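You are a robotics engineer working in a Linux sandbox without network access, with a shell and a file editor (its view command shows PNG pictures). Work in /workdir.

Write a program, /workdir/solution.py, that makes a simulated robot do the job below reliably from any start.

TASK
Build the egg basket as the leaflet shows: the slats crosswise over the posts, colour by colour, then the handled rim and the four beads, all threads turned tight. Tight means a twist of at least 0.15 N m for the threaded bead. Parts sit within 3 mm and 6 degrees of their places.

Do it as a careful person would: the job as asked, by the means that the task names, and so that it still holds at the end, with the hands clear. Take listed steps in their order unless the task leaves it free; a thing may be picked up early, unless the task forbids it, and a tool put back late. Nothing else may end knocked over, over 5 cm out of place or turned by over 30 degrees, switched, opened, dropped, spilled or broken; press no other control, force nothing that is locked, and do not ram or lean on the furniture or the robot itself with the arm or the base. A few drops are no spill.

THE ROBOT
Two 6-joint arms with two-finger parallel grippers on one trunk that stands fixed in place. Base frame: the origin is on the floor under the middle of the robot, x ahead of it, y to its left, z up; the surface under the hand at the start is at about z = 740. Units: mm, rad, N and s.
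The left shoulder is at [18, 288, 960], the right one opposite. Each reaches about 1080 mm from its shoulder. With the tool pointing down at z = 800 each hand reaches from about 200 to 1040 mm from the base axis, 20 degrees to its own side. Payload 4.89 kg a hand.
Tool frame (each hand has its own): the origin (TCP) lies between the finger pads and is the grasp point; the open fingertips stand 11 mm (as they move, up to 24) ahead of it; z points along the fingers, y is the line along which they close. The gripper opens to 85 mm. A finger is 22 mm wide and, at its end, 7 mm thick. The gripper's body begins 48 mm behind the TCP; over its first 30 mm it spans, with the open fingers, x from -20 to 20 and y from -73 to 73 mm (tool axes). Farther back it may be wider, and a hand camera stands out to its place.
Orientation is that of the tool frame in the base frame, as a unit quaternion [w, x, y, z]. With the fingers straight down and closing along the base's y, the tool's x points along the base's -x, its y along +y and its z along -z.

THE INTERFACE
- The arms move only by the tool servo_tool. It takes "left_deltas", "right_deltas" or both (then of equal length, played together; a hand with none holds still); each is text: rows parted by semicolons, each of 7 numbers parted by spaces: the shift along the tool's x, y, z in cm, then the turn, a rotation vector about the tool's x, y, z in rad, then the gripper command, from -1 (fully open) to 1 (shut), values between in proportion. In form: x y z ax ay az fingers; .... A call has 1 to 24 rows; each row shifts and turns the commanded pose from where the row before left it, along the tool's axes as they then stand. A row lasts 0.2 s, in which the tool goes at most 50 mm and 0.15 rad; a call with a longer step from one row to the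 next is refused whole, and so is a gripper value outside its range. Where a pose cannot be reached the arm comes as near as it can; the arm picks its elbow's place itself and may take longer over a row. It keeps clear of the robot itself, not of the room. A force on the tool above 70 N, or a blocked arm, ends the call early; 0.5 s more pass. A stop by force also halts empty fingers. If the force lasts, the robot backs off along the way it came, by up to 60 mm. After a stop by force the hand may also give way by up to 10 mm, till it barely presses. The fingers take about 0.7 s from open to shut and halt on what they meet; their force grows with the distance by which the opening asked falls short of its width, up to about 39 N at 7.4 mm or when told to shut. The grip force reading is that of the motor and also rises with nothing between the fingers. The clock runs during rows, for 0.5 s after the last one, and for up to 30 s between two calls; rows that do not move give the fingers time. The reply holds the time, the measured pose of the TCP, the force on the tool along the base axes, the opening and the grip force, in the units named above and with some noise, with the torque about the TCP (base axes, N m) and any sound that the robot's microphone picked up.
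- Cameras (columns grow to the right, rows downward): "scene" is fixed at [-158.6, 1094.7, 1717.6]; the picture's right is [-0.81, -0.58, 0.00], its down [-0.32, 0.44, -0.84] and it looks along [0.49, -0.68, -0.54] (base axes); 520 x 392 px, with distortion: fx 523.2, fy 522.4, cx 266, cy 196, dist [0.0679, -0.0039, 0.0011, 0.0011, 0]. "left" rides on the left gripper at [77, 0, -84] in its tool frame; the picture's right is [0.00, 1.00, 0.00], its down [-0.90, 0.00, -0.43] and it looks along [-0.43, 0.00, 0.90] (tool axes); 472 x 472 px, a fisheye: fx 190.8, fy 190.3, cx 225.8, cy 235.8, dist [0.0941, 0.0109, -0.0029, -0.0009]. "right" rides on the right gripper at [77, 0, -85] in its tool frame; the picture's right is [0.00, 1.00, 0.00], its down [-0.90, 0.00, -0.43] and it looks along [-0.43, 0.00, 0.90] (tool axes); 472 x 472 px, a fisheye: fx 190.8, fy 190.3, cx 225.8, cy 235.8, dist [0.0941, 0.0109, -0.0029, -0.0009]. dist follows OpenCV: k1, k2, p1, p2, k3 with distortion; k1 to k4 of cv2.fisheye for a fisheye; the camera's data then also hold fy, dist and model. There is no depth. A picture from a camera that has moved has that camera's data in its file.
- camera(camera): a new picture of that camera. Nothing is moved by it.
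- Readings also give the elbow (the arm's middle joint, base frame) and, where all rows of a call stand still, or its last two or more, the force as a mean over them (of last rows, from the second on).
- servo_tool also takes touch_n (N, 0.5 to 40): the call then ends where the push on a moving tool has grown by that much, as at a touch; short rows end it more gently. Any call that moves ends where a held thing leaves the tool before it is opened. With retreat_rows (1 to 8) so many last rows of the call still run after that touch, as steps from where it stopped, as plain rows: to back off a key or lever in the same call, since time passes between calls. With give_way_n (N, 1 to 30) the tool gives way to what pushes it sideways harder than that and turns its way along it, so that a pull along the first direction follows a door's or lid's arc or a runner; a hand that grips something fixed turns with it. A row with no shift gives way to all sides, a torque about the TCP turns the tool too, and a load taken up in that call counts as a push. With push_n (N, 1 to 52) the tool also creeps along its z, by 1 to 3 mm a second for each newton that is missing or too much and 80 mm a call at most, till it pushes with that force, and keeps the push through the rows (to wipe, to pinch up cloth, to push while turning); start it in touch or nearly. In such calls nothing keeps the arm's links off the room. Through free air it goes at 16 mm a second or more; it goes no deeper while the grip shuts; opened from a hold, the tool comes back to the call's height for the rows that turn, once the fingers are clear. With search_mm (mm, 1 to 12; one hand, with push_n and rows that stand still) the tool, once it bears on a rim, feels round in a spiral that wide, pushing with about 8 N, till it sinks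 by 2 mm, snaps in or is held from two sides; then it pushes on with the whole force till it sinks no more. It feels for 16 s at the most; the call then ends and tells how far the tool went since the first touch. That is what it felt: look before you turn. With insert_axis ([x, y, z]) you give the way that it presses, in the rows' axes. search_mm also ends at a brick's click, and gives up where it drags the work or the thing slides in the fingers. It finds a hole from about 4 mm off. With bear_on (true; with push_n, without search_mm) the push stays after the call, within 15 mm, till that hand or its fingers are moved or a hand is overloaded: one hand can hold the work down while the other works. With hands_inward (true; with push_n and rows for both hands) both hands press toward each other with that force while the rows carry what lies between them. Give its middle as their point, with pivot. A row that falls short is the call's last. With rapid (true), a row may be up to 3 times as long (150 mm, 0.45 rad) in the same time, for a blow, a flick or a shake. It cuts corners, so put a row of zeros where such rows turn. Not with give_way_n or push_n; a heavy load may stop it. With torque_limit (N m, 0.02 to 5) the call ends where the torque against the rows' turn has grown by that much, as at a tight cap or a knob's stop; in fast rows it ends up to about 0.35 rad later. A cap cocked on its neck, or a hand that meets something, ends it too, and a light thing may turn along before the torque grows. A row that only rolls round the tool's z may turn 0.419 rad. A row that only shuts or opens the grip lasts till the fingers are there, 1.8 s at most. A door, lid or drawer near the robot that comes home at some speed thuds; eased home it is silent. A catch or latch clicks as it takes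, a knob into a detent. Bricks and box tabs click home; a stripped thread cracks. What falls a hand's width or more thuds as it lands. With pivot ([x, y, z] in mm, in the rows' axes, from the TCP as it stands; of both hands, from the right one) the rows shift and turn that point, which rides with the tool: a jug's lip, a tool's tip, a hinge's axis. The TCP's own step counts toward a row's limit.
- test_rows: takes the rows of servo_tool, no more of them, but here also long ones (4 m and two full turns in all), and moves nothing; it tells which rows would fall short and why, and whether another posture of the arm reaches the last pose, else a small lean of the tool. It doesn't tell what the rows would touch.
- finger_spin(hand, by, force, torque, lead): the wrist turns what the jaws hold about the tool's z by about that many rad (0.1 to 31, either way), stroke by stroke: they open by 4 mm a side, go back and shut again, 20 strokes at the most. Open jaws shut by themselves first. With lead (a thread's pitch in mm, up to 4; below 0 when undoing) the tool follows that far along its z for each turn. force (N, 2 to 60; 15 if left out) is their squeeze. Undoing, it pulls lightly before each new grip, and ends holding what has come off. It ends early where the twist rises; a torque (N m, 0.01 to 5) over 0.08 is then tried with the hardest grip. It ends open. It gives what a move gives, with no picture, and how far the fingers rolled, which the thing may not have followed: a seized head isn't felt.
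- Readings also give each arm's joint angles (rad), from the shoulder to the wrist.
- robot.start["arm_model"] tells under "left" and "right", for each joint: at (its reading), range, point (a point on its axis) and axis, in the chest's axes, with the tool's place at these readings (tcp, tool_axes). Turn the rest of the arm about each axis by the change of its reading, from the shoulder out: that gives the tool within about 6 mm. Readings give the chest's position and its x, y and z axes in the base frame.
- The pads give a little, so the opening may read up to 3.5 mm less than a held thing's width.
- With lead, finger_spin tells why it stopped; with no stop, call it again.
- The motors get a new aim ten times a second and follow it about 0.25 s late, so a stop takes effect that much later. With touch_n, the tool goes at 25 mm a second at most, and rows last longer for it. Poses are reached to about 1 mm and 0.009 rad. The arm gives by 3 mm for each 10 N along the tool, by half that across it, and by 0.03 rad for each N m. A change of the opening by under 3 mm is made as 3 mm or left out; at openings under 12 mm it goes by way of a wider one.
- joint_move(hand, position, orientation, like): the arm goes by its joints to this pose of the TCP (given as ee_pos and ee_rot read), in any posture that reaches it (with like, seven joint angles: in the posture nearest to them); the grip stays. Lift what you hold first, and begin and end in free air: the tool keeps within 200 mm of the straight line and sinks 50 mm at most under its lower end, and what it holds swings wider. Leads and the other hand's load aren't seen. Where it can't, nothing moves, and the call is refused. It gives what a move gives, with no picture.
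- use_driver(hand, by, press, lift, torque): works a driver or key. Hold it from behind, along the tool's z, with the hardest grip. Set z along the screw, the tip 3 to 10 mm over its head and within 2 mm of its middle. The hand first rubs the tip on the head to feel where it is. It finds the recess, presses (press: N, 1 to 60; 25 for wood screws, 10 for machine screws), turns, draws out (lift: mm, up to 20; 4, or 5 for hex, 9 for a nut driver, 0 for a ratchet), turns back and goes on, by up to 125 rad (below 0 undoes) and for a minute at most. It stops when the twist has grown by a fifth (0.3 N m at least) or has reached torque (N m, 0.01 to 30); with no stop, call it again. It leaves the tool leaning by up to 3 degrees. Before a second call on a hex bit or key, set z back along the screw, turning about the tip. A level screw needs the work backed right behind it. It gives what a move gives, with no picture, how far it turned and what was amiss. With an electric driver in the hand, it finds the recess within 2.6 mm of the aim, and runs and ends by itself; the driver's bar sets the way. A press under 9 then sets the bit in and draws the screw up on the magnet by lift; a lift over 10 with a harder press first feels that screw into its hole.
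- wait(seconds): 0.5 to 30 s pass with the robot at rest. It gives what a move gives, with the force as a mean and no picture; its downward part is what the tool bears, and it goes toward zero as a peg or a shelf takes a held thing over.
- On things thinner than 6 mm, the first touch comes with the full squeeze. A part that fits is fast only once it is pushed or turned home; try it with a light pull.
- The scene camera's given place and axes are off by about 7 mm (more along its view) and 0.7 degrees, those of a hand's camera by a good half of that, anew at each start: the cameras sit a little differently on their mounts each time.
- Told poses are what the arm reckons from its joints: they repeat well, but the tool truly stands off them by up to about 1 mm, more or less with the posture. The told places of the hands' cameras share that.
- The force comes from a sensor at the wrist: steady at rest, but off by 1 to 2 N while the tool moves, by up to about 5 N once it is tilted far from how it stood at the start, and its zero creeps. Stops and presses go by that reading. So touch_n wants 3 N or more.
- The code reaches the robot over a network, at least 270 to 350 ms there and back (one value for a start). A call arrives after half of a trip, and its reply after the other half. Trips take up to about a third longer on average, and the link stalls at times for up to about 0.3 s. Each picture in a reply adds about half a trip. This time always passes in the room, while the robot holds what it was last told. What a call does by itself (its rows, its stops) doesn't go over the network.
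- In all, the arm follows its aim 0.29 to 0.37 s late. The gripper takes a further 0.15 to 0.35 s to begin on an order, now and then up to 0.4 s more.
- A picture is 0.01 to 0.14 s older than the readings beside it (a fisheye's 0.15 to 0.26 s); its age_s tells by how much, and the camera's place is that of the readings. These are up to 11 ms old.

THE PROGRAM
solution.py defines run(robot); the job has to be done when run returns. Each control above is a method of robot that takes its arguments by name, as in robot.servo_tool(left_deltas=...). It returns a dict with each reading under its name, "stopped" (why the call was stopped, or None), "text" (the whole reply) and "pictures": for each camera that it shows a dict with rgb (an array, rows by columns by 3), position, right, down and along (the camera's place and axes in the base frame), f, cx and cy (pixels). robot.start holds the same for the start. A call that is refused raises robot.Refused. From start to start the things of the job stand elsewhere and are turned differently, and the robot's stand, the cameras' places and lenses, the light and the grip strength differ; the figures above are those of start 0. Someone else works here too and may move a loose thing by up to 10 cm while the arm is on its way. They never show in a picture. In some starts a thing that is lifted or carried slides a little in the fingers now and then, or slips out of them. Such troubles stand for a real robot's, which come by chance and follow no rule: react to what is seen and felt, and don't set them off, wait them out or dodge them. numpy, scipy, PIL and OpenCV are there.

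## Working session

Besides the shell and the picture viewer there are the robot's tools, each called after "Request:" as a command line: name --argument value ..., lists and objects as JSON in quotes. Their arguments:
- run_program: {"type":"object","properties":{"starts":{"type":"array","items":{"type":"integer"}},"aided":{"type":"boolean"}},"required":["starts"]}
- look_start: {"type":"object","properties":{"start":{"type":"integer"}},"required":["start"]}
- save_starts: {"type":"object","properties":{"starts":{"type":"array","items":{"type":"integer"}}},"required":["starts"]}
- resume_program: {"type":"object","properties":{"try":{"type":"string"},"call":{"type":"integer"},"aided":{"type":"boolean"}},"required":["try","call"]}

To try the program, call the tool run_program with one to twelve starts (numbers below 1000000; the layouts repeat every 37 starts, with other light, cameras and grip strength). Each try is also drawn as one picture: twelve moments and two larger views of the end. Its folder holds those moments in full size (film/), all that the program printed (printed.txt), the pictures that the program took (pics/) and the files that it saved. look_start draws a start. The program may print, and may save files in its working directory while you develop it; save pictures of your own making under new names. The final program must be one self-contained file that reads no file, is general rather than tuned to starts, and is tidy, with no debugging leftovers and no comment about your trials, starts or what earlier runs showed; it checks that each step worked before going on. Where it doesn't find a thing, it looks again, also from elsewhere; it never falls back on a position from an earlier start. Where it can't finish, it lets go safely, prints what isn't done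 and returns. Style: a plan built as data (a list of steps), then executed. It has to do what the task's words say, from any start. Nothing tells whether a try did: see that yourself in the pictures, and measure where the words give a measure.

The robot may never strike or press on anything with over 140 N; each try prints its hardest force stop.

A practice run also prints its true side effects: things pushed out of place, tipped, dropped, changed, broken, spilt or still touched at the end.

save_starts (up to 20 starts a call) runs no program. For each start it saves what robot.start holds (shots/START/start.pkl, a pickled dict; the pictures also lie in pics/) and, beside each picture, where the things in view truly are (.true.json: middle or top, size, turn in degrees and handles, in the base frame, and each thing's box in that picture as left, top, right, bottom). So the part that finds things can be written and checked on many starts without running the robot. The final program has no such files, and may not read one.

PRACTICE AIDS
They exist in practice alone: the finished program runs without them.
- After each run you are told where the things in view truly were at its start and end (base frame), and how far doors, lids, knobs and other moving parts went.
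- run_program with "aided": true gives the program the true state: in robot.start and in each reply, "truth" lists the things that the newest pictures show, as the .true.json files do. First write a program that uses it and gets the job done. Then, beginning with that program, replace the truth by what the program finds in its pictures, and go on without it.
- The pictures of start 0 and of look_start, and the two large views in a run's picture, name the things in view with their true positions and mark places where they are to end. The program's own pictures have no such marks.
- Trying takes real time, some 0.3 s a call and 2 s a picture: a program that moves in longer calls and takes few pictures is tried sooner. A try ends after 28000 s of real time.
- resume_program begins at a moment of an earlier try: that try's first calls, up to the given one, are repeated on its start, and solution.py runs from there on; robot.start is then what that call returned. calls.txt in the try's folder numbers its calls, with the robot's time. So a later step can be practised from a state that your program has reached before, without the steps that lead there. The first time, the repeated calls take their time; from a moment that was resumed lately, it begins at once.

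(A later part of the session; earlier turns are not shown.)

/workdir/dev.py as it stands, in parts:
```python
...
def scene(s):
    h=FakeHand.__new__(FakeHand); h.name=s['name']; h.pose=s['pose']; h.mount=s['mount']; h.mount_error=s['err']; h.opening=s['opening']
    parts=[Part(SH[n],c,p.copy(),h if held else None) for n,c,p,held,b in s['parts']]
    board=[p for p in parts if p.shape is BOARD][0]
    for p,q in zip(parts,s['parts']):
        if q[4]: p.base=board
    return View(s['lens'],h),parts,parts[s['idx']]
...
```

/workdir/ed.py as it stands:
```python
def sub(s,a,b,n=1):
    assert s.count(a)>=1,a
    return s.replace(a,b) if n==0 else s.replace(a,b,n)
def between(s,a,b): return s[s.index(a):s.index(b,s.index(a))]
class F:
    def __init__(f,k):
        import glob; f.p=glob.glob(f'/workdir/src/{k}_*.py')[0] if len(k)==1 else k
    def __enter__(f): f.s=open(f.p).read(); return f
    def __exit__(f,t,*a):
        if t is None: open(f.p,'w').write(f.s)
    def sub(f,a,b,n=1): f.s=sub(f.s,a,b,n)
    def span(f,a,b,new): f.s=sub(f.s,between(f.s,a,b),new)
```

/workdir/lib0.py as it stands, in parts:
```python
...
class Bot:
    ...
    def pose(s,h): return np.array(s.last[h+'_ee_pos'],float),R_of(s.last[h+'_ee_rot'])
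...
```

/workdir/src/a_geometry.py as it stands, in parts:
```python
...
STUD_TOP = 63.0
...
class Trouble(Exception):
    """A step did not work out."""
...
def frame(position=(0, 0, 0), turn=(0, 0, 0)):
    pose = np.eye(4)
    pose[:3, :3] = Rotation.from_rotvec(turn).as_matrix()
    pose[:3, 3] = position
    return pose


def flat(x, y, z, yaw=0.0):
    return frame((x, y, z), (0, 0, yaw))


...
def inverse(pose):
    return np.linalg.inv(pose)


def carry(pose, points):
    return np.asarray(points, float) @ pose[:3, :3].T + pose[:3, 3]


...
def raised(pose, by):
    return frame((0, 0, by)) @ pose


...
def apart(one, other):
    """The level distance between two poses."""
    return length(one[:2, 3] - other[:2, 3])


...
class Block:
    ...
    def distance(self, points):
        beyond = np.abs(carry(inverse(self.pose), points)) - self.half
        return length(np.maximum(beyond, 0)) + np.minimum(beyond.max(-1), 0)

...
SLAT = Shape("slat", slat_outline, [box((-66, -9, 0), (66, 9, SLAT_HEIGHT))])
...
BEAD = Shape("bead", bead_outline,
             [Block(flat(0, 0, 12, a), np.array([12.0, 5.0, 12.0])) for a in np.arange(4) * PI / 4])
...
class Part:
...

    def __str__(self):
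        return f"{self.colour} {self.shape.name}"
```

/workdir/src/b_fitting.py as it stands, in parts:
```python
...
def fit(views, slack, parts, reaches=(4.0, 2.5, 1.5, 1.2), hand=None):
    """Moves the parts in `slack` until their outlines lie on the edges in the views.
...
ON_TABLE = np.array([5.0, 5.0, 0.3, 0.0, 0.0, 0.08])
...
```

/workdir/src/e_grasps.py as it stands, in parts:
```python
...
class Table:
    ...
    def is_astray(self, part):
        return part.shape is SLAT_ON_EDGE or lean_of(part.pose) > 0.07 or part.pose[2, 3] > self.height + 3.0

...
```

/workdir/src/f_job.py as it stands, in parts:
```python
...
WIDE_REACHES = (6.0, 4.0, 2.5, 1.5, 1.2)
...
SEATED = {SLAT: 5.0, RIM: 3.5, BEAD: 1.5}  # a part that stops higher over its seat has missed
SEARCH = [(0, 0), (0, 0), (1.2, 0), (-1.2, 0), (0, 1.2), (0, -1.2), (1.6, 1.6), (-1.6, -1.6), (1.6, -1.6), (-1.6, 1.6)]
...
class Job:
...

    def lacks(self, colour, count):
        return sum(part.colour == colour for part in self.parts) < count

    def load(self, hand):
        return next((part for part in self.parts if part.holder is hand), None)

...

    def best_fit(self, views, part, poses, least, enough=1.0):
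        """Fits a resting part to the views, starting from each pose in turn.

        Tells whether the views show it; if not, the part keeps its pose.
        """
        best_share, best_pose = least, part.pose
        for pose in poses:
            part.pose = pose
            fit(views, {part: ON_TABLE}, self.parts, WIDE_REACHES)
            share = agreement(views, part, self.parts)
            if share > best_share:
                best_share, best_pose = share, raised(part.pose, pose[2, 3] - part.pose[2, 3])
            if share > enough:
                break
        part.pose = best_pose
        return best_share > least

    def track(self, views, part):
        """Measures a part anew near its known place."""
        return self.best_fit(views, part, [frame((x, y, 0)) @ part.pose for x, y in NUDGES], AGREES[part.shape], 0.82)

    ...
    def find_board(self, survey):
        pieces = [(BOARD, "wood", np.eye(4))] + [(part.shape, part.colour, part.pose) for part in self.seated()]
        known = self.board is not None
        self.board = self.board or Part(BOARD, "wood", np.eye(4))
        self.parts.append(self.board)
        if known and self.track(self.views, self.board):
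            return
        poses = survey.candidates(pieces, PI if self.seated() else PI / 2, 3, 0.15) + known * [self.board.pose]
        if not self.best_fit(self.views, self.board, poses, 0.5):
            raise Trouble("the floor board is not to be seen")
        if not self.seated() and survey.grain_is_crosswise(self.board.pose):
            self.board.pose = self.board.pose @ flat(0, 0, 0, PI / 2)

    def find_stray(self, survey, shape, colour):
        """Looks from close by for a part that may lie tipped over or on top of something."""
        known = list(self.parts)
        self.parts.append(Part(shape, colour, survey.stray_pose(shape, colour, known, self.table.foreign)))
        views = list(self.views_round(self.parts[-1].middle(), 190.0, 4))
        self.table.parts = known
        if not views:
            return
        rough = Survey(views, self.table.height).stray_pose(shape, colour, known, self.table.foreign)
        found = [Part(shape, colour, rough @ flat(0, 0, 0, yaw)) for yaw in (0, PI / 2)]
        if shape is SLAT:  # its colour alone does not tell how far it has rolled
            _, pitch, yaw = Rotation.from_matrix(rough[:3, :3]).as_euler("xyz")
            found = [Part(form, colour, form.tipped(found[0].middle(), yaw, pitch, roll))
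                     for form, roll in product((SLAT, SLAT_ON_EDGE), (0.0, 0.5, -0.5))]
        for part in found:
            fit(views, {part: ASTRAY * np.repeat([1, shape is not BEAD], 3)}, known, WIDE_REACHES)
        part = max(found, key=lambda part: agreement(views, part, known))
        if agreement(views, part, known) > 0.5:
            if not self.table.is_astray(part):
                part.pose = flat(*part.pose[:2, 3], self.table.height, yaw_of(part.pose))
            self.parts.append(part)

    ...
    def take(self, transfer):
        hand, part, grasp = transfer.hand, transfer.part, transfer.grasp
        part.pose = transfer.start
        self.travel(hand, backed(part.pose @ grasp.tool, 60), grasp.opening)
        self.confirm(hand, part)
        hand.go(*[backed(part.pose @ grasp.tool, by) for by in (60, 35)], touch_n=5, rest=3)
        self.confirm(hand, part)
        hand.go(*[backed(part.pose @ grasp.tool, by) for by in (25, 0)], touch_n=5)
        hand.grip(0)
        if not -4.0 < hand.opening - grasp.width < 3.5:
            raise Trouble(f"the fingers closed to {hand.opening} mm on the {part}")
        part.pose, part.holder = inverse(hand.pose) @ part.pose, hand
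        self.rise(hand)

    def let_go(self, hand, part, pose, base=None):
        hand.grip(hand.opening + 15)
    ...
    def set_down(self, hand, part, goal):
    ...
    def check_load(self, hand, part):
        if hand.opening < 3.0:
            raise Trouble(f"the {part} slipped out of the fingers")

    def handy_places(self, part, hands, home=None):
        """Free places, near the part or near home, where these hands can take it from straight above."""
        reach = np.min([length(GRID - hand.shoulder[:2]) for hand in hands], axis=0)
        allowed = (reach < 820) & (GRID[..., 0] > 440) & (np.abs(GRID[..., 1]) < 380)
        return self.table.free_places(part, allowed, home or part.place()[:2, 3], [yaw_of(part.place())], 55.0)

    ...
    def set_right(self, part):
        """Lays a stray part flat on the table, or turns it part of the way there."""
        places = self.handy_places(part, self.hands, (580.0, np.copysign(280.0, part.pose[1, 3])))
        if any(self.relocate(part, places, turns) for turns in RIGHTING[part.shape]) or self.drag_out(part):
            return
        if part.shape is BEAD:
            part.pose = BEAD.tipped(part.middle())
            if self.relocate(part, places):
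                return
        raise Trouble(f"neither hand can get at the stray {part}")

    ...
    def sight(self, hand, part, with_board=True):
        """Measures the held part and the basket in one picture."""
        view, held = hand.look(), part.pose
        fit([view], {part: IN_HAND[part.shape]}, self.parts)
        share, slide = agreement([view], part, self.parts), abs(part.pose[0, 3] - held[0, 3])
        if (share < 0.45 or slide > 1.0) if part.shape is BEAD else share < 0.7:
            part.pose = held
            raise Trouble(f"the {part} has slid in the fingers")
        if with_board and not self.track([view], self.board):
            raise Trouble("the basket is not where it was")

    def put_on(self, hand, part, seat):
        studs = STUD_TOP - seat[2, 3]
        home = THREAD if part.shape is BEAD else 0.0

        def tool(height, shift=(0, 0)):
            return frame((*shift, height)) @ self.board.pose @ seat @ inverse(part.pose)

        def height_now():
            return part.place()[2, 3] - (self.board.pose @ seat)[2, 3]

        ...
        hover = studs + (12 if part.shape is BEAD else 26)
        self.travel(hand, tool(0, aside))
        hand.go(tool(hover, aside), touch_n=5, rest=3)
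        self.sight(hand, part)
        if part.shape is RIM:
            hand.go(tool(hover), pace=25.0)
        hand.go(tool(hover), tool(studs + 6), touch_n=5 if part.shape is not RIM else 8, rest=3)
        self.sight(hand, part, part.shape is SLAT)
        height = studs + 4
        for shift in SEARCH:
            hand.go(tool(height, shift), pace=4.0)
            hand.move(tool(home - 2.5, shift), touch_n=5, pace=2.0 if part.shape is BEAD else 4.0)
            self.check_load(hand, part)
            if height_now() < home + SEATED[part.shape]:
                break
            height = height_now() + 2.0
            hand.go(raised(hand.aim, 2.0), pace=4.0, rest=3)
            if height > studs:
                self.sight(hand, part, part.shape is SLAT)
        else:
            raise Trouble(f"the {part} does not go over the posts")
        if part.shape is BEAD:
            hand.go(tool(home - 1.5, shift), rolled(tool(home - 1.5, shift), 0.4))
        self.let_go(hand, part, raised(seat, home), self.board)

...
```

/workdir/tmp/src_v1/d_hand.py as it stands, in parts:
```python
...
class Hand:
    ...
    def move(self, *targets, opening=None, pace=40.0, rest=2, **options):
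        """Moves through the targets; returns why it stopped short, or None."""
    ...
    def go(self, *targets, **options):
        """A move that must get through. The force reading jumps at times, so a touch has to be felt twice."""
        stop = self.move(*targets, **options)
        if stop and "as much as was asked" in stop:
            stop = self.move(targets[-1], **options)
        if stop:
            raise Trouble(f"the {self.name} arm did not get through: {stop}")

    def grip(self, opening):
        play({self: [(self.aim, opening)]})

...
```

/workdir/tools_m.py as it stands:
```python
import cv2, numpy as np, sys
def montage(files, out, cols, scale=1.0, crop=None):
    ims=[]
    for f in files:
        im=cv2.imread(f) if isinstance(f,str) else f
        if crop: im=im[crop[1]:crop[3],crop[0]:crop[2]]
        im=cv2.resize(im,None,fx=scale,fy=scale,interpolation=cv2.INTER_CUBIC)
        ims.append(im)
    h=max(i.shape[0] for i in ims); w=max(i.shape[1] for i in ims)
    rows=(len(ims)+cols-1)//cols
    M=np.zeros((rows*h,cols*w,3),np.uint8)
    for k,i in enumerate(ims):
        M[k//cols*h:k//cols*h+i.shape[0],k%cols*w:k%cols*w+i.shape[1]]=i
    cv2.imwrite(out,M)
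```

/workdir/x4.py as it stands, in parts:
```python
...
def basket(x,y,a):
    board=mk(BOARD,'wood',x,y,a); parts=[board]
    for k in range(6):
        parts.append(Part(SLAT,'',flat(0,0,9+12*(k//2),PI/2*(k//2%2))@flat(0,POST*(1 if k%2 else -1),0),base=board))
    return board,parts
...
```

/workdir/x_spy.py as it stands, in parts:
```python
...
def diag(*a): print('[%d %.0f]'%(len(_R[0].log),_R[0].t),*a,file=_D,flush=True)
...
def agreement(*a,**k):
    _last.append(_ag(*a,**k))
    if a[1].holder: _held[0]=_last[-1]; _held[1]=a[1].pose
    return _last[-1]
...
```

View /workdir/tmp/o.png

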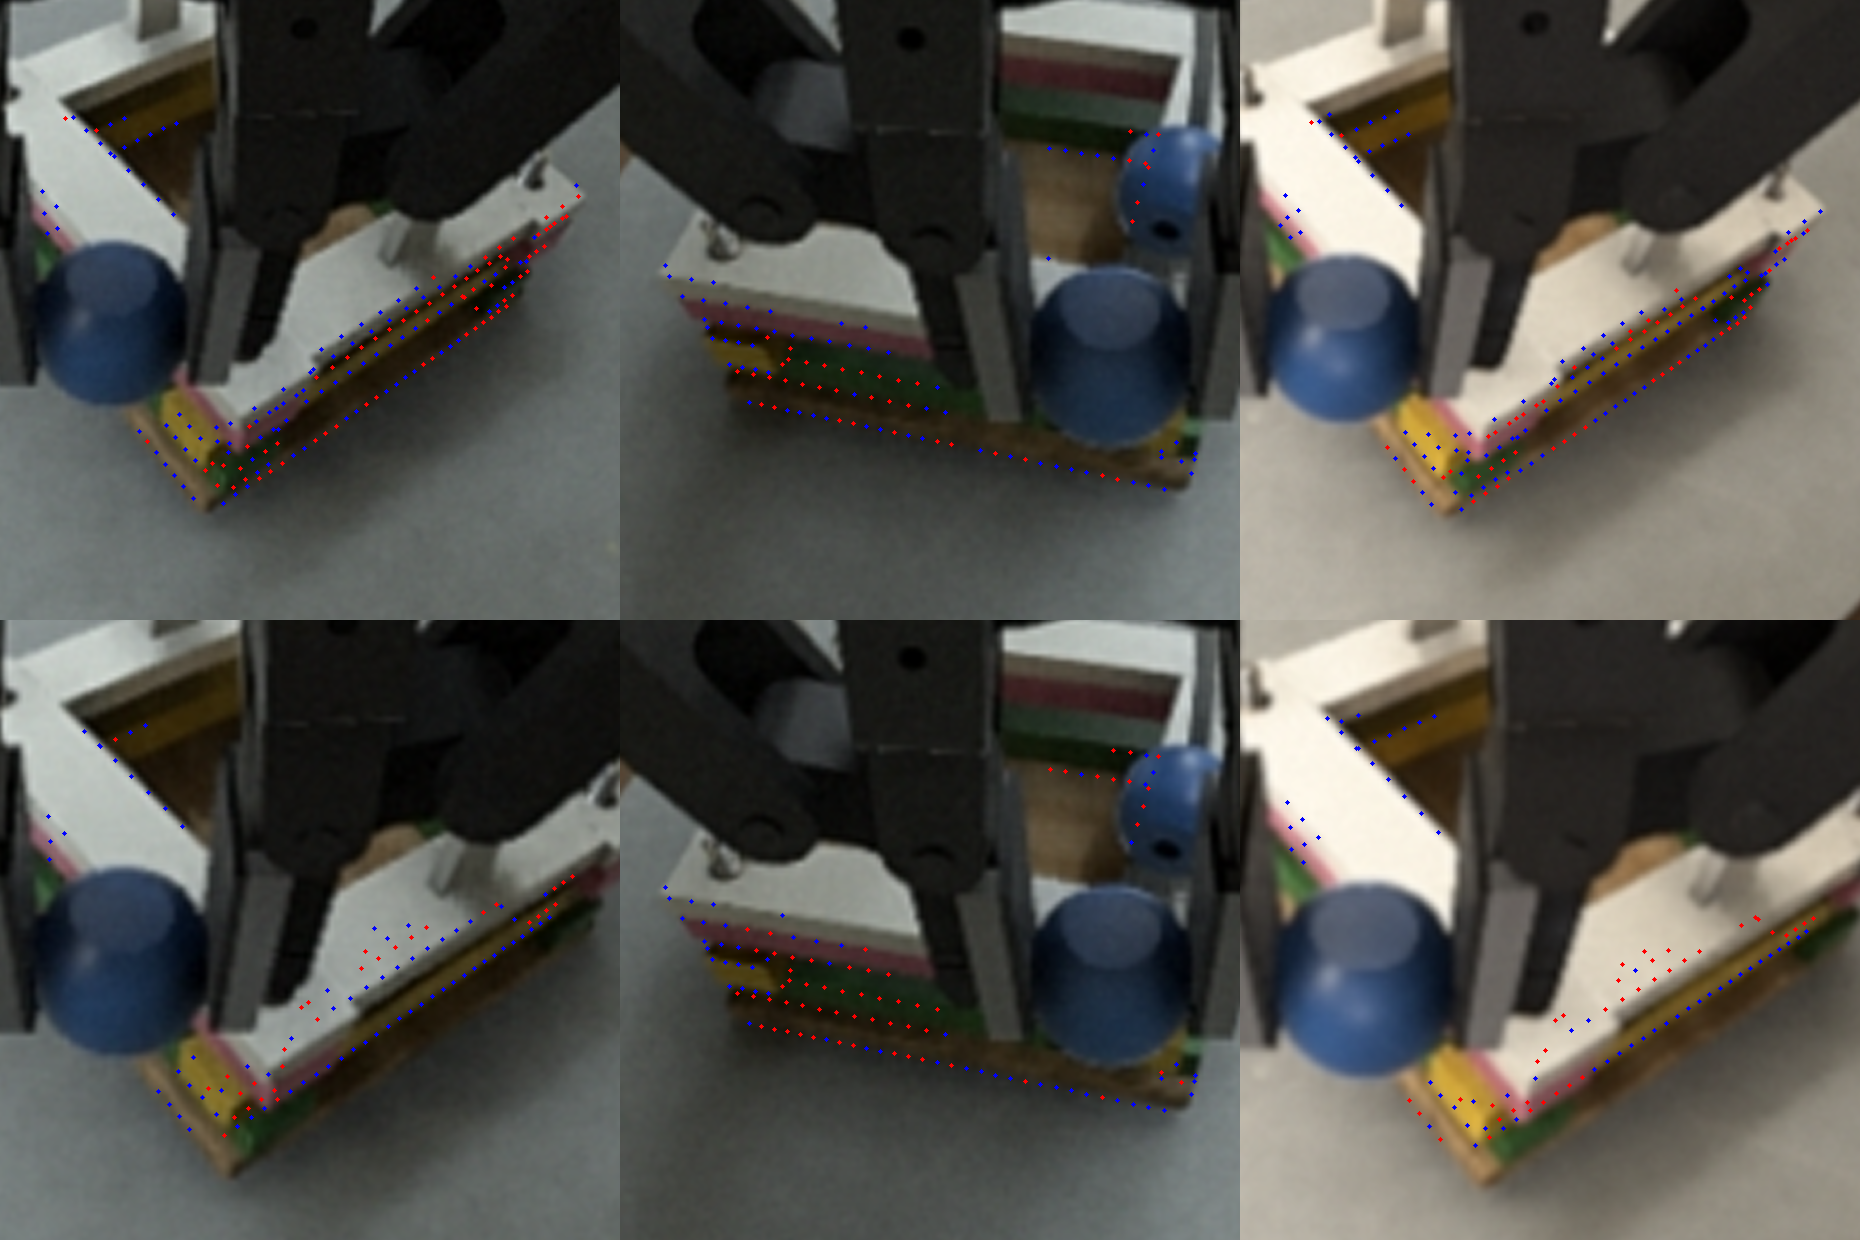

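```bash
cd /workdir && cat > t15.py <<'EOF'
from dev import *
import sys
rng=np.random.default_rng(0)
for f in sorted(glob.glob('tmp/snap2_*.pkl')):
    S=pickle.load(open(f,'rb'))
    for s in S:
        if s['ctx']=='sight' and any(p[0]=='bead' and p[3] for p in s['parts']):
            v,parts,b=scene(s); p0=b.pose.copy()
            def chk(p):
                b.pose=p; fit([v],{b:ON_TABLE},parts,(2.5,1.5)); return agreement([v],b,parts)
            t=chk(p0); d=b.pose[:2,3]-p0[:2,3]
            m=[]
            for k in range(8):
                a=rng.uniform(0,6.28); r=rng.uniform(25,100)
                m.append(chk(frame((r*np.cos(a),r*np.sin(a),0))@p0@flat(0,0,0,rng.normal(0,.1))))
            print(f[10:-4],s['call'],'%.2f'%t,d.round(1),np.sort(m).round(2)[-4:])
EOF
python3 t15.py; grep -h "let_go blue" runs/01[2357]_*/diag.txt | sed 's/.*off//' | head -70
```

```text
015_start0 461 0.84 [-0.4 -0.5] [0.26 0.29 0.32 0.37]
015_start0 520 0.81 [0.8 0.3] [0.24 0.26 0.26 0.37]
015_start0 572 0.88 [-0.6 -0.2] [0.23 0.24 0.25 0.27]
015_start0 615 0.90 [-0.3 -0.7] [0.22 0.22 0.24 0.4 ]
015_start6 310 0.92 [1.3 0.2] [0.36 0.39 0.42 0.51]
015_start6 389 0.87 [0.7 0.8] [0.41 0.41 0.44 0.47]
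015_start6 453 0.91 [-0.2  0.1] [0.24 0.27 0.31 0.36]
015_start6 601 0.90 [0.5 0.3] [0.27 0.4  0.41 0.58]
015_start9 358 0.80 [ 1. -0.] [0.4  0.41 0.44 0.45]
015_start9 445 0.85 [0.6 0.3] [0.26 0.29 0.36 0.5 ]
015_start9 547 0.93 [ 0.3 -0.7] [0.28 0.3  0.32 0.34]
015_start9 584 0.99 [0.5 0.2] [0.24 0.34 0.4  0.7 ]
017_start2 439 0.79 [ 0.4 -0.1] [0.3  0.3  0.32 0.34]
017_start2 462 0.81 [0.5 0. ] [0.34 0.4  0.42 0.45]
017_start2 485 0.88 [-0.3 -0.7] [0.27 0.29 0.32 0.5 ]
017_start2 524 0.93 [0.1 0.2] [0.38 0.39 0.39 0.58]
017_start4 344 0.76 [0.6 0.2] [0.14 0.15 0.26 0.29]
017_start4 432 0.78 [0.1 1.9] [0.24 0.27 0.32 0.42]
017_start4 468 0.84 [-0.4 -0.7] [0.28 0.38 0.4  0.48]
017_start4 652 0.91 [ 0.3 -0.6] [0.29 0.29 0.32 0.36]
017_start4 688 0.84 [ 0.1 -0.8] [0.33 0.34 0.41 0.53]
017_start5 424 0.82 [-0.1  0.5] [0.19 0.22 0.25 0.29]
017_start5 447 0.79 [0.7 0.5] [0.34 0.35 0.42 0.42]
017_start5 470 0.87 [-0.4 -0.4] [0.2  0.22 0.24 0.29]
017_start5 532 0.96 [-0.  -0.4] [0.4  0.41 0.53 0.57]
017_start7 318 0.72 [0.9 0.8] [0.25 0.26 0.26 0.65]
017_start7 409 0.77 [1.8 0.1] [0.21 0.23 0.3  0.38]
017_start7 467 0.57 [-0.   0.8] [0.39 0.45 0.47 0.5 ]
017_start7 512 0.62 [-0.4  0.6] [0.38 0.39 0.39 0.56]
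017_start7 585 0.71 [0.3 0.5] [0.16 0.23 0.31 0.44]
017_start7 625 0.67 [-0.2  0.5] [0.33 0.35 0.38 0.41]
017_start7 652 0.78 [ 0.1 -0.1] [0.27 0.31 0.31 0.32]
017_start7 675 0.77 [ 0.4 -0.4] [0.27 0.32 0.33 0.36]
 (-1.4 -0.2 -0.3|-0.2 -0.1 -22.7) [0.3 0.2 3. ]
 (-0.1 0.1 -0.4|0.2 0.1 -22.9) [-0.5 -0.4  3.3]
 (-0.7 0.8 -0.1|-0.3 -0.2 -23.0) [-0.7  0.1  1.2]
 (0.4 0.2 -0.1|-0.0 0.1 -22.7) [-0.6 -0.7  3.1]
 (0.1 0.8 -0.7|-0.0 0.4 -23.0) [-0.9 -0.7  5.1]
 (0.1 -0.5 -0.2|-0.0 -0.0 -23.1) [-0.3 -0.1  3. ]
 (0.7 0.1 -2.4|-0.0 0.1 -22.8) [-0.3  0.  -1.6]
 (0.1 0.3 -0.2|0.3 -0.0 0.0) [0.3 0.  1.3]
 (-0.5 -0.6 -0.5|-0.0 -0.3 -22.4) [-0.3  0.7  1. ]
 (-0.0 0.9 -0.4|0.2 0.2 -23.1) [-0.4 -0.4  2.6]
 (0.5 0.3 -3.8|0.1 -0.3 -0.4) [0.3 0.  0. ]
 (-0.2 0.0 0.0|-0.0 -0.1 -23.2) [ 0.2 -0.7  2.4]
 (-0.6 -1.1 -0.3|-0.1 -0.2 -22.6) [-0.7 -0.3  3.8]
 (0.2 -0.5 -0.1|0.2 0.0 -23.3) [-0.2 -0.8  2.5]
 (1.0 0.8 0.1|-0.1 -0.1 -0.0) [-1.1 -0.1  1.9]
 (0.3 -0.1 -0.6|0.0 -0.1 -23.4) [-0.6 -0.1  2.9]
 (-0.6 -0.8 -0.2|-0.2 -0.0 -0.2) [0.4 0.  1.5]
 (-0.5 -0.6 -0.4|0.1 0.4 -22.7) [ 0.5 -0.4  3.3]
 (0.7 -0.1 -0.1|0.0 0.1 0.1) [0.5 0.5 2.3]
 (0.1 -0.0 -0.4|-0.2 -0.3 -22.7) [-0.3 -0.3  2.9]
 (-0.1 -0.8 -0.1|0.0 -0.0 -0.0) [0.  0.1 1.8]
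 (-0.7 0.6 -0.7|0.0 -0.1 -23.0) [ 0.2 -0.6  2.5]
 (0.3 0.5 -0.4|0.2 -0.3 -23.1) [-1.6 -0.5  2. ]
 (0.2 -0.7 -0.6|-0.2 -0.4 -22.7) [ 0.2 -0.4  2.3]
 (-1.3 0.2 -0.3|0.0 -0.0 -23.2) [-1.  -1.1  2.5]
 (0.1 -0.4 -0.7|0.3 -0.0 -22.5) [-0.4 -0.5  2.4]
 (-0.0 0.6 -0.6|-0.2 0.3 -23.1) [0.4 0.3 2.9]
 (0.3 -2.1 -0.5|0.2 -0.3 -22.8) [-0.7 -0.4  4.7]
 (-0.4 0.0 -0.5|-0.2 0.0 -23.0) [ 0.1 -0.3  3.4]
 (1.2 0.1 -0.4|0.0 0.0 -23.0) [ 0.  -0.2  3. ]
 (0.2 0.7 0.0|0.2 0.0 -22.8) [-0.8  0.1  3. ]
 (0.8 0.1 -0.2|0.0 -0.1 -23.3) [-0.5  0.   3.2]
 (0.0 0.3 -0.3|0.3 0.2 -22.9) [-0.4  0.3  3. ]
 (1.1 0.8 -0.2|-0.0 0.0 -0.0) [ 0.5 -1.4  0.3]
 (0.2 -0.2 -0.3|0.1 -0.2 -22.6) [-1.  -0.2  3.6]
 (0.0 0.2 -0.3|0.2 0.1 -22.9) [-0.9 -0.8  4.5]
 (0.5 -0.3 -0.3|-0.0 0.0 -23.2) [ 0.4 -0.5  2.8]
 (-0.3 0.9 -0.1|0.1 0.4 -23.3) [-0.9  0.4  3.5]
 (0.6 -0.3 -0.2|0.1 0.2 -23.1) [-0.5 -0.6  2.5]
 (0.5 0.2 -0.4|0.2 0.1 -23.0) [-1.3 -0.7  2.9]
 (0.3 -0.2 -0.4|0.0 -0.1 -23.1) [-1.6 -0.5  2.8]
 (-0.4 0.5 -0.3|0.2 0.1 -23.1) [-1.1 -0.3  2.4]
 (0.2 -0.4 -0.4|-0.1 0.0 -22.8) [-1.6 -0.1  2.6]
 (0.5 0.7 -0.4|0.4 0.0 -22.5) [-1.3 -0.5  3. ]
 (-0.2 0.1 -0.3|-0.3 -0.1 -22.8) [-0.1 -0.2  3.2]
 (-0.9 -1.1 158.3|0.0 0.0 -0.0) [-0.7 -0.3 -0.6]
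 (1.1 0.5 -0.5|-0.0 -0.1 -0.2) [ 0.1 -0.1 -0.2]
 (-0.4 1.4 -3.0|0.2 0.2 0.0) [-0.6 -0.3  0.7]
 (-0.3 -0.1 -0.9|0.0 -0.2 -22.9) [-0.9 -1.2  2.9]
 (-0.0 -0.6 -0.5|-0.0 0.1 -22.6) [-1.  -1.7  5.2]
 (0.1 0.2 -0.3|0.0 0.0 -22.6) [-0.1 -1.1  3.1]
 (0.0 -1.0 -0.3|-0.3 -0.3 -22.8) [-0.9  0.2  2.8]
 (-0.5 -0.3 -0.4|-0.1 -0.3 -22.8) [-0.4 -0.8  2.6]
 (-1.3 0.4 0.2|0.1 -0.0 0.0) [ 0.5 -0.5  2.9]
 (0.9 0.1 -0.1|-0.1 -0.0 -0.1) [-0.4 -0.2  1.8]
 (-0.1 1.0 -0.2|0.3 -0.0 -22.8) [-1.  -0.3  2.2]
 (-0.0 -0.2 -0.3|-0.4 -0.0 -22.5) [ 0.1 -2.8  5.9]
 (-0.5 0.5 -0.7|0.0 0.0 -0.0) [-1.   0.1  0.1]
 (0.3 0.1 -1.0|0.2 0.1 -0.1) [-0.7  0.  -0.1]
 (-0.9 0.9 -0.1|-0.2 0.4 -23.1) [-0.4 -0.4  2.5]
 (-0.4 1.2 -0.4|-0.1 -0.3 -22.6) [-1.1 -1.1  2.4]
 (-0.4 0.0 -0.5|0.3 0.2 -22.5) [-0.4  0.   2.6]
 (-0.3 -0.1 -1.6|0.3 0.1 -0.0) [0.1 1.1 5.5]
 (-0.9 -0.5 -0.1|-0.1 -0.3 -22.9) [-0.1 -0.5  2.2]
 (0.3 -0.4 -0.3|0.0 0.1 0.1) [-0.2  0.9  0.6]
 (-0.1 0.8 -0.7|0.2 -0.2 -22.8) [-0.9  1.6  3. ]
 (0.8 0.2 0.5|0.0 0.1 -0.1) [-0.3 -0.2 -4.8]
 (1.1 -0.4 -1.6|0.0 0.0 0.0) [ 0.1  0.2 -3.6]
 (-0.3 0.2 -0.2|-0.1 -0.2 -23.0) [-1.6 -0.7  2.3]
 (-0.7 -0.2 -0.1|0.2 -0.2 -23.3) [-0.5  0.3  2.4]
```

```bash
cd /workdir && cat > t16.py <<'EOF'
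import glob,re,sys
for pat in sys.argv[1:]:
  for f in sorted(glob.glob(f'runs/{pat}*/diag.txt')):
    L=open(f).read().split('\n'); out=[]; n=None
    for l in L:
        if 'STEP' in l: step=l
        if 'sight' in l and 'bead' in step and 'TROUBLE' not in l:
            if n is None: n=0; c0=int(l[1:].split()[0])
        if n is not None and 'TOUCH' in l: n+=1
        if n is not None and ('let_go' in l or 'TROUBLE' in l):
            c=int(l[1:].split()[0]); out.append('%d/%d%s'%(n,c-c0,'!'*('TROUBLE' in l))); n=None
    print(f[5:-9],out)
EOF
python3 t16.py 012 013 015 017
```

```text
012_start10 ['0/17', '0/5', '0/21', '0/5']
012_start2 ['0/5', '0/5', '0/5', '0/25']
012_start3 ['0/5', '0/9', '0/17', '0/5']
012_start4 ['0/5', '0/5', '0/5', '0/17']
013_start0 ['1/5', '1/5', '5/20', '1/5']
013_start1 ['1/5', '2/12', '1/5', '1/5']
013_start11 ['1/5', '1/5', '1/5', '1/5']
013_start5 []
013_start6 ['0/5', '1/5', '2/9', '1/5']
013_start7 ['1/5', '1/5', '1/5', '1/5']
013_start8 ['1/5', '1/5', '2/9']
013_start9 ['0/5', '1/5', '4/17', '1/5']
015_start0 ['1/5', '0/5', '5/21', '4/16']
015_start1 []
015_start6 ['1/5', '2/9', '1/8', '2/9']
015_start9 ['1/5', '5/21', '0/5', '1/5']
017_start1 ['1/5', '2/9', '1/5']
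017_start2 ['1/5', '1/5', '1/9', '1/8']
017_start3 ['0/5']
017_start4 ['6/29', '1/5', '2/12', '1/5', '2/13']
017_start5 ['1/5', '0/5', '1/5', '1/5']
017_start7 ['6/28', '1/5', '2/9', '1/5', '1/5']
```

```bash
cd /workdir && kill 4578; python3 - <<'EOF'
from ed import *
with F('a') as f:
    f.sub('''    def __str__(self):''','''    def fills(self, other):
        """Whether this part lies in the room that the other one takes up."""
        points = carry(inverse(other.place()), self.points())
        return np.min([block.distance(points) for block in other.shape.blocks], axis=0).max() < 4.0

    def __str__(self):''')
with F('f') as f:
    f.sub('''    def best_fit(self, views, part, poses, least, enough=1.0):''','''    def best_fit(self, views, part, poses, least, enough=1.0, reaches=WIDE_REACHES):''')
    f.sub('''            fit(views, {part: ON_TABLE}, self.parts, WIDE_REACHES)''','''            fit(views, {part: ON_TABLE}, self.parts, reaches)''')
    f.span('''        if with_board and not self.track([view], self.board):''','''    def put_on(''','''        if not with_board:
            return
        if part.shape is BEAD:  # the fingers leave little in view but the basket's side, whose edges all look alike
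            seen = self.best_fit([view], self.board, [self.board.pose], 0.55, reaches=WIDE_REACHES[2:])
        else:
            seen = self.track([view], self.board)
        if not seen:
            raise Trouble("the basket is not where it was")

''')
    f.sub('''        if not self.best_fit(self.views, self.board, poses, 0.5):
            raise''','''        if not self.best_fit(self.views, self.board, poses, 0.5) and not self.awaited:  # a fallen part may hide it
            raise''')
    f.sub('''        if agreement(views, part, known) > 0.5:
            if not self.table.is_astray(part):''','''        if self.awaited and self.awaited.colour == colour and part.fills(self.awaited):
            self.parts.append(self.awaited)
        elif agreement(views, part, known) > 0.5:
            if not self.table.is_astray(part):''')
    f.sub('''                hand.grip(0)
                if hand.opening < 3.0:
                    self.parts.remove(part)
                else:
                    place = self.handy_places(part, [hand])[0]
                    self.set_down(hand, part, place)
            elif hand.asked''','''                hand.grip(0)
                if hand.opening < 3.0 or self.is_threaded(part):
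                    self.parts.remove(part)
                else:
                    self.set_down(hand, part, self.handy_places(part, [hand])[0])
            if hand.asked''')
    f.sub('''    def lacks(self''','''    def is_threaded(self, part):
        """Whether a held part is already over the studs, so that lifting it could lift the basket."""
        return (self.awaited is not None and apart(part.place(), self.awaited.place()) < 4
                and part.place()[2, 3] < self.table.height + STUD_TOP - 1.5)

    def lacks(self''')
    f.span('''        height = studs + 4
''','''        if part.shape is BEAD:
            hand.go(tool(home - 1.5''','''        for shift in SEARCH:
            hand.go(tool(min(height_now(), studs + 4), shift), pace=4.0)
            hand.move(tool(home - 2.5, shift), touch_n=5, pace=2.0 if part.shape is BEAD else 4.0)
            self.check_load(hand, part)
            if height_now() < home + SEATED[part.shape]:
                break
            if shift == SEARCH[-1]:
                raise Trouble(f"the {part} does not go over the posts")
            hand.go(raised(hand.aim, 2.0), pace=4.0, rest=3)
            if height_now() > studs:
                self.sight(hand, part, part.shape is SLAT)
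''')
EOF
grep -n "def put_on" -A42 src/f_job.py
```

```text
452:    def put_on(self, hand, part, seat):
453-        studs = STUD_TOP - seat[2, 3]
454-        home = THREAD if part.shape is BEAD else 0.0
455-
456-        def tool(height, shift=(0, 0)):
457-            return frame((*shift, height)) @ self.board.pose @ seat @ inverse(part.pose)
458-
459-        def height_now():
460-            return part.place()[2, 3] - (self.board.pose @ seat)[2, 3]
461-
462-        # Straight over the basket the rim would hide it, and a bead could fall in.
463-        aside = (0, {SLAT: 0, RIM: 150 * hand.side, BEAD: np.copysign(35, seat[1, 3])}[part.shape])
464-        hover = studs + (12 if part.shape is BEAD else 26)
465-        self.travel(hand, tool(0, aside))
466-        hand.go(tool(hover, aside), touch_n=5, rest=3)
467-        self.sight(hand, part)
468-        if part.shape is RIM:
469-            hand.go(tool(hover), pace=25.0)
470-        hand.go(tool(hover), tool(studs + 6), touch_n=5 if part.shape is not RIM else 8, rest=3)
471-        self.sight(hand, part, part.shape is SLAT)
472-        for shift in SEARCH:
473-            hand.go(tool(min(height_now(), studs + 4), shift), pace=4.0)
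474-            hand.move(tool(home - 2.5, shift), touch_n=5, pace=2.0 if part.shape is BEAD else 4.0)
475-            self.check_load(hand, part)
476-            if height_now() < home + SEATED[part.shape]:
477-                break
478-            if shift == SEARCH[-1]:
479-                raise Trouble(f"the {part} does not go over the posts")
480-            hand.go(raised(hand.aim, 2.0), pace=4.0, rest=3)
481-            if height_now() > studs:
482-                self.sight(hand, part, part.shape is SLAT)
483-        if part.shape is BEAD:
484-            hand.go(tool(home - 1.5, shift), rolled(tool(home - 1.5, shift), 0.4))
485-        self.let_go(hand, part, raised(seat, home), self.board)
486-
487-    def check_seated(self, hand, part):
488-        for shift in ((0, 0, 0), (-60, 60 * hand.side, 20)):
489-            hand.go(frame(shift) @ hand.aim)
490-            view = hand.look()
491-            self.track([view], self.board)
492-            if agreement([view], part, self.parts) > 0.45:
493-                return
494-        self.parts.remove(part)bash: kill: (4578) - No such process
```

```bash
cd /workdir && python3 - <<'EOF'
from ed import *
with F('f') as f:
    f.sub('''        for shift in SEARCH:
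            hand.go(tool(min(height_now(), studs + 4), shift), pace=4.0)''','''        height = studs + 4
        for shift in SEARCH:
            hand.go(tool(height, shift), pace=4.0)''')
    f.sub('''            hand.go(raised(hand.aim, 2.0), pace=4.0, rest=3)
            if height_now() > studs:''','''            height = height_now() + 2.0
            hand.go(raised(hand.aim, 2.0), pace=4.0, rest=3)
            if height > studs:''')
EOF
sed -n '/STEP start the far right/,/STEP start the far left/p' runs/017_start7/diag.txt | cut -c1-230; sed -n '/STEP start the far right/,$p' runs/017_start3/diag.txt | cut -c1-230 | head -40
```

```text
[418 964] STEP start the far right bead
[421 976]   track blue bead True [0.88] (866.8 -192.9 740.0|0.0 0.0 -0.0)
[421 976]   examine [ 867. -193.  752.] lean 0 ag [0.66]
[424 981]   track blue bead True [0.98] (866.2 -192.9 740.0|0.0 0.0 0.0)
[426 987]   track blue bead True [0.86] (866.6 -193.0 740.0|0.0 0.0 0.1)
[429 995]   take right blue bead w25.2 f[-1.4 -0.5 -0.2] in (0.6 -0.0 30.9|0.1 -179.8 0.2)
[431 1002] FAULT ('far right', 'seat', (0, -8, 12), (0, 0, 0)) (590.7 -117.8 815.0|0.0 0.0 104.9)
[434 1007] TROUBLE in mount : injected
[453 1041]   track wood board True [0.89] (537.6 -76.0 740.0|0.0 0.0 2.0)
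[453 1041]   find_parts wo(538 -76) bl(829 -118) bl(919 -163) bl(1196 -182) ag 0.88 0.92 0.92 0.64
[456 1056]   track blue bead True [0.85] (830.4 -117.1 740.0|0.0 0.0 0.0)
[456 1056]   examine [ 830. -117.  752.] lean 0 ag [0.69]
[459 1061]   track blue bead True [0.98] (829.9 -117.4 740.0|0.0 0.0 0.0)
[461 1068]   track blue bead True [0.9] (830.2 -117.0 740.0|0.0 0.0 0.0)
[464 1075]   take right blue bead w25.6 f[-0.6  0.4  0. ] in (0.4 -0.5 31.4|0.5 -179.9 0.2)
[467 1081]   track wood board False [0.55 0.35 0.39 0.39 0.39] (537.6 -76.0 740.0|0.0 0.0 2.0)
[467 1081] TROUBLE in sight : the basket is not where it was
[471 1090]   stop row 11 (right hand): TOUCH
[471 1090]   let_go blue bead off (-0.4 -0.1 -0.4|0.0 0.0 0.0) [-0.5  0.3  0.9]
[489 1126]   track wood board True [0.86] (538.0 -76.1 740.0|0.0 0.0 2.1)
[498 1158]   find_stray blue (False, '(585.3 -211.0 740.0|0.0 0.0 0.0)') ag [0.91 0.53 0.39 0.61 0.94 0.94 0.94]
[498 1158]   find_parts wo(538 -76) bl(919 -163) bl(585 -211) ag 0.87 0.91 0.73
[501 1173]   track blue bead True [0.87] (585.8 -211.1 740.0|0.0 0.0 -0.0)
[501 1173]   examine [ 586. -211.  752.] lean 0 ag [0.58]
[504 1178]   track blue bead True [0.97] (585.5 -211.0 740.0|0.0 0.0 0.0)
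[506 1185]   track blue bead True [0.75 0.78 0.37 0.28 0.4 ] (585.4 -211.1 740.0|0.0 0.0 0.0)
[509 1192]   take right blue bead w25.2 f[-0.9  1.3 -0.6] in (0.9 -0.2 30.9|-0.1 -180.0 0.0)
[512 1198]   track wood board False [0.62 0.39 0.52 0.45 0.47] (538.0 -76.1 740.0|0.0 0.0 2.1)
[512 1198] TROUBLE in sight : the basket is not where it was
[516 1208]   stop row 11 (right hand): TOUCH
[516 1208]   let_go blue bead off (-0.0 0.2 -0.1|-0.1 0.1 -0.0) [-0.6  1.   0.8]
[534 1243]   track wood board True [0.9] (537.8 -76.1 740.0|0.0 0.0 2.0)
[543 1275]   find_stray blue (False, '(589.5 -100.1 792.7|0.0 0.0 0.0)') ag [0.34 0.92 0.94 0.33 0.76 0.76 0.76]
[543 1275]   find_parts wo(538 -76) bl(585 -211) bl(919 -163) bl(589 -100) ag 0.92 0.93 0.94 0.68
[545 1285]   track blue bead True [0.76 0.71 0.79 0.47 0.76] (589.6 -100.3 792.7|0.0 0.0 90.0)
[547 1290]   track blue bead True [0.63 0.35 0.23 0.31 0.63] (589.4 -99.9 792.7|0.0 0.0 90.0)
[550 1298]   take right blue bead w26.0 f[-1.3 -0.4  0.3] in (1.6 0.2 30.1|-0.1 -168.9 -0.1)
[552 1304]   stop row 10 (right hand): TOUCH
[552 1304]   let_go blue bead off (0.7 0.0 -0.0|0.2 -0.2 -0.0) [-0.5 -0.1  1.8]
[555 1309]   track blue bead True [0.93] (585.0 -300.4 740.0|0.0 0.0 0.0)
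[558 1318]   track blue bead True [0.76 0.74 0.47 0.29 0.38] (585.6 -300.7 740.0|0.0 0.0 0.1)
[558 1318]   examine [ 586. -301.  752.] lean 90 ag [0.38]
[561 1324]   track blue bead True [0.93] (572.2 -300.7 752.0|-0.7 90.0 0.7)
[563 1332]   track blue bead True [0.79 0.32 0.31 0.79 0.79] (572.0 -300.6 752.0|-0.8 90.0 0.8)
[566 1340]   take right blue bead w26.0 f[-1.1  0.9 -1.2] in (6.7 -0.0 30.6|0.0 -145.5 0.2)
[568 1346]   stop row 12 (right hand): TOUCH
[568 1346]   let_go blue bead off (0.7 -0.1 -1.5|-0.1 -0.1 0.2) [-1.4 -1.6  0.9]
[571 1352]   track blue bead True [0.98] (584.7 -300.3 740.0|0.0 0.0 0.0)
[574 1361]   track blue bead True [0.88] (585.0 -300.1 740.0|0.0 0.0 0.1)
[574 1361]   examine [ 585. -300.  752.] lean 0 ag [0.5]
[577 1366]   track blue bead True [0.98] (584.5 -300.3 740.0|0.0 0.0 0.0)
[579 1373]   track blue bead True [0.87] (584.9 -300.3 740.0|0.0 0.0 0.1)
[582 1380]   take right blue bead w26.0 f[-1.3  0.5 -0.7] in (0.2 -0.3 31.5|-0.2 180.0 -0.2)
[585 1386]   track wood board False [0.43 0.4  0.39 0.56 0.54] (537.8 -76.1 740.0|0.0 0.0 2.0)
[585 1386] TROUBLE in sight : the basket is not where it was
[589 1395]   stop row 11 (right hand): TOUCH
[589 1395]   let_go blue bead off (0.6 0.2 -0.1|-0.2 0.2 -0.0) [-1.2  0.7  1.3]
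[607 1430]   track wood board True [0.92] (538.0 -76.2 740.0|0.0 0.0 2.2)
[607 1430]   find_parts wo(538 -76) bl(675 -165) bl(585 -211) bl(919 -163) ag 0.92 0.96 0.84 0.96
[610 1446]   track blue bead True [0.77 0.76 0.46 0.76 0.28] (584.9 -210.7 740.0|0.0 0.0 -0.1)
[614 1461]   track blue bead True [0.78 0.71 0.23 0.78 0.28] (584.7 -210.7 740.0|0.0 0.0 -0.2)
[614 1461]   examine [ 585. -211.  752.] lean 0 ag [0.48]
[617 1470]   track blue bead True [1.] (584.8 -210.6 740.0|0.0 0.0 -0.0)
[619 1476]   track blue bead True [0.77 0.77 0.77 0.27 0.38] (584.7 -210.5 740.0|0.0 0.0 0.0)
[622 1484]   take right blue bead w25.6 f[-0.6  0.4 -0.3] in (0.7 0.3 31.1|-0.4 -179.8 0.0)
[625 1490]   track wood board True [0.67 0.42 0.39 0.57 0.5 ] (537.8 -75.6 740.0|0.0 0.0 2.0)
[625 1490]   sight (0.3 0.0 31.1|-0.4 -179.8 0.0) 0.97
[627 1494]   sight (0.3 0.0 31.1|-0.4 -179.8 0.0) 0.83
[629 1498]   stop row 6 (right hand): TOUCH
[631 1500]   sight (0.2 -0.0 31.1|-0.4 -179.8 0.0) 1.00
[633 1504]   stop row 6 (right hand): TOUCH
[634 1506]   let_go blue bead off (-0.1 -0.7 -0.5|-0.1 0.1 -23.1) [-0.9  0.2  2.9]
[638 1511]   track wood board True [0.87] (538.2 -76.5 740.0|0.0 0.0 2.1)
[638 1511]   check_seated 0.90
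[638 1511] STEP start the far left bead
[283 643] STEP start the far right bead
[286 655]   track blue bead True [0.94] (873.9 -326.6 739.4|0.0 0.0 -0.0)
[286 655]   examine [ 874. -327.  751.] lean 0 ag [0.7]
[289 660]   track blue bead True [1.] (873.0 -327.0 739.4|0.0 0.0 0.0)
[291 666]   track blue bead True [0.94] (873.6 -326.4 739.4|0.0 0.0 -0.0)
[294 674]   take right blue bead w25.7 f[ 0.1 -0.2 -0.5] in (0.3 0.6 30.3|0.1 179.9 -0.2)
[296 680] FAULT ('far right', 'seat', (0.3, 0, 6), (0, 0, 0)) (563.9 -36.3 808.4|0.0 0.0 102.3)
[299 686] TROUBLE in mount : injected
[318 720]   track wood board True [0.84] (512.9 15.9 739.4|0.0 0.0 -0.5)
[327 752]   find_stray blue (False, '(564.7 -36.0 798.0|0.0 0.0 0.0)') ag [0.67 0.88 0.87 0.45 0.97 0.97 0.97]
[327 752]   find_parts wo(513 16) bl(882 -202) bl(908 -91) bl(565 -36) ag 0.89 0.87 0.89 0.76
[329 762]   track blue bead True [1.] (564.6 -36.0 798.0|0.0 0.0 90.0)
[331 766]   track blue bead True [0.97] (564.6 -35.9 798.0|0.0 0.0 90.0)
[334 773]   take right blue bead w25.9 f[ 0.4 -0.1 -2. ] in (0.3 -0.2 31.1|0.1 -180.0 -0.3)
[335 777] TROUBLE in set_down : the right arm did not get through: the pose was not reached
[338 781] TROUBLE in set_down : the right arm did not get through: the pose was not reached
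[340 784] TROUBLE in set_down : the right arm did not get through: the pose was not reached
[342 787] TROUBLE in set_down : the right arm did not get through: the pose was not reached
[344 789]   stop row 2 (right hand): the force on the tool passed its limit at 80 N (the readings are from after the stop)
[344 789]   TEXT ['stops so far: 1, the hardest at 80 N']
[344 789] TROUBLE in set_down : the right arm did not get through: stopped in row 2 (right hand): the force on the tool passed its limit at 80 N (the readings are from after the stop); the commanded pose is now the measured one
[345 790]   TEXT ['stops so far: 1, the hardest at 80 N']
[346 792]   TEXT ['stops so far: 1, the hardest at 80 N']
[346 792] TROUBLE in set_down : the right arm did not get through: the pose was not reached
[347 793]   TEXT ['stops so far: 1, the hardest at 80 N']
[348 795]   TEXT ['stops so far: 1, the hardest at 80 N']
[348 795] TROUBLE in set_down : the right arm did not get through: the pose was not reached
[349 796]   TEXT ['stops so far: 1, the hardest at 80 N']
[350 798]   TEXT ['stops so far: 1, the hardest at 80 N']
[350 798] TROUBLE in set_down : the right arm did not get through: the pose was not reached
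[351 800]   TEXT ['stops so far: 1, the hardest at 80 N']
[352 802]   TEXT ['stops so far: 1, the hardest at 80 N']
[352 802] TROUBLE in set_down : the right arm did not get through: the pose was not reached
[353 803]   TEXT ['stops so far: 1, the hardest at 80 N']
[354 804]   stop row 2 (right hand): the force on the tool passed its limit at 80 N (the readings are from after the stop)
[354 804]   TEXT ['stops so far: 2, the hardest at 80 N']
[354 804] TROUBLE in set_down : the right arm did not get through: stopped in row 2 (right hand): the force on the tool passed its limit at 80 N (the readings are from after the stop); the commanded pose is now the measured one
[355 805]   TEXT ['stops so far: 2, the hardest at 80 N']
[356 807]   TEXT ['stops so far: 2, the hardest at 80 N']
[356 807] TROUBLE in set_down : the right arm did not get through: the pose was not reached
```

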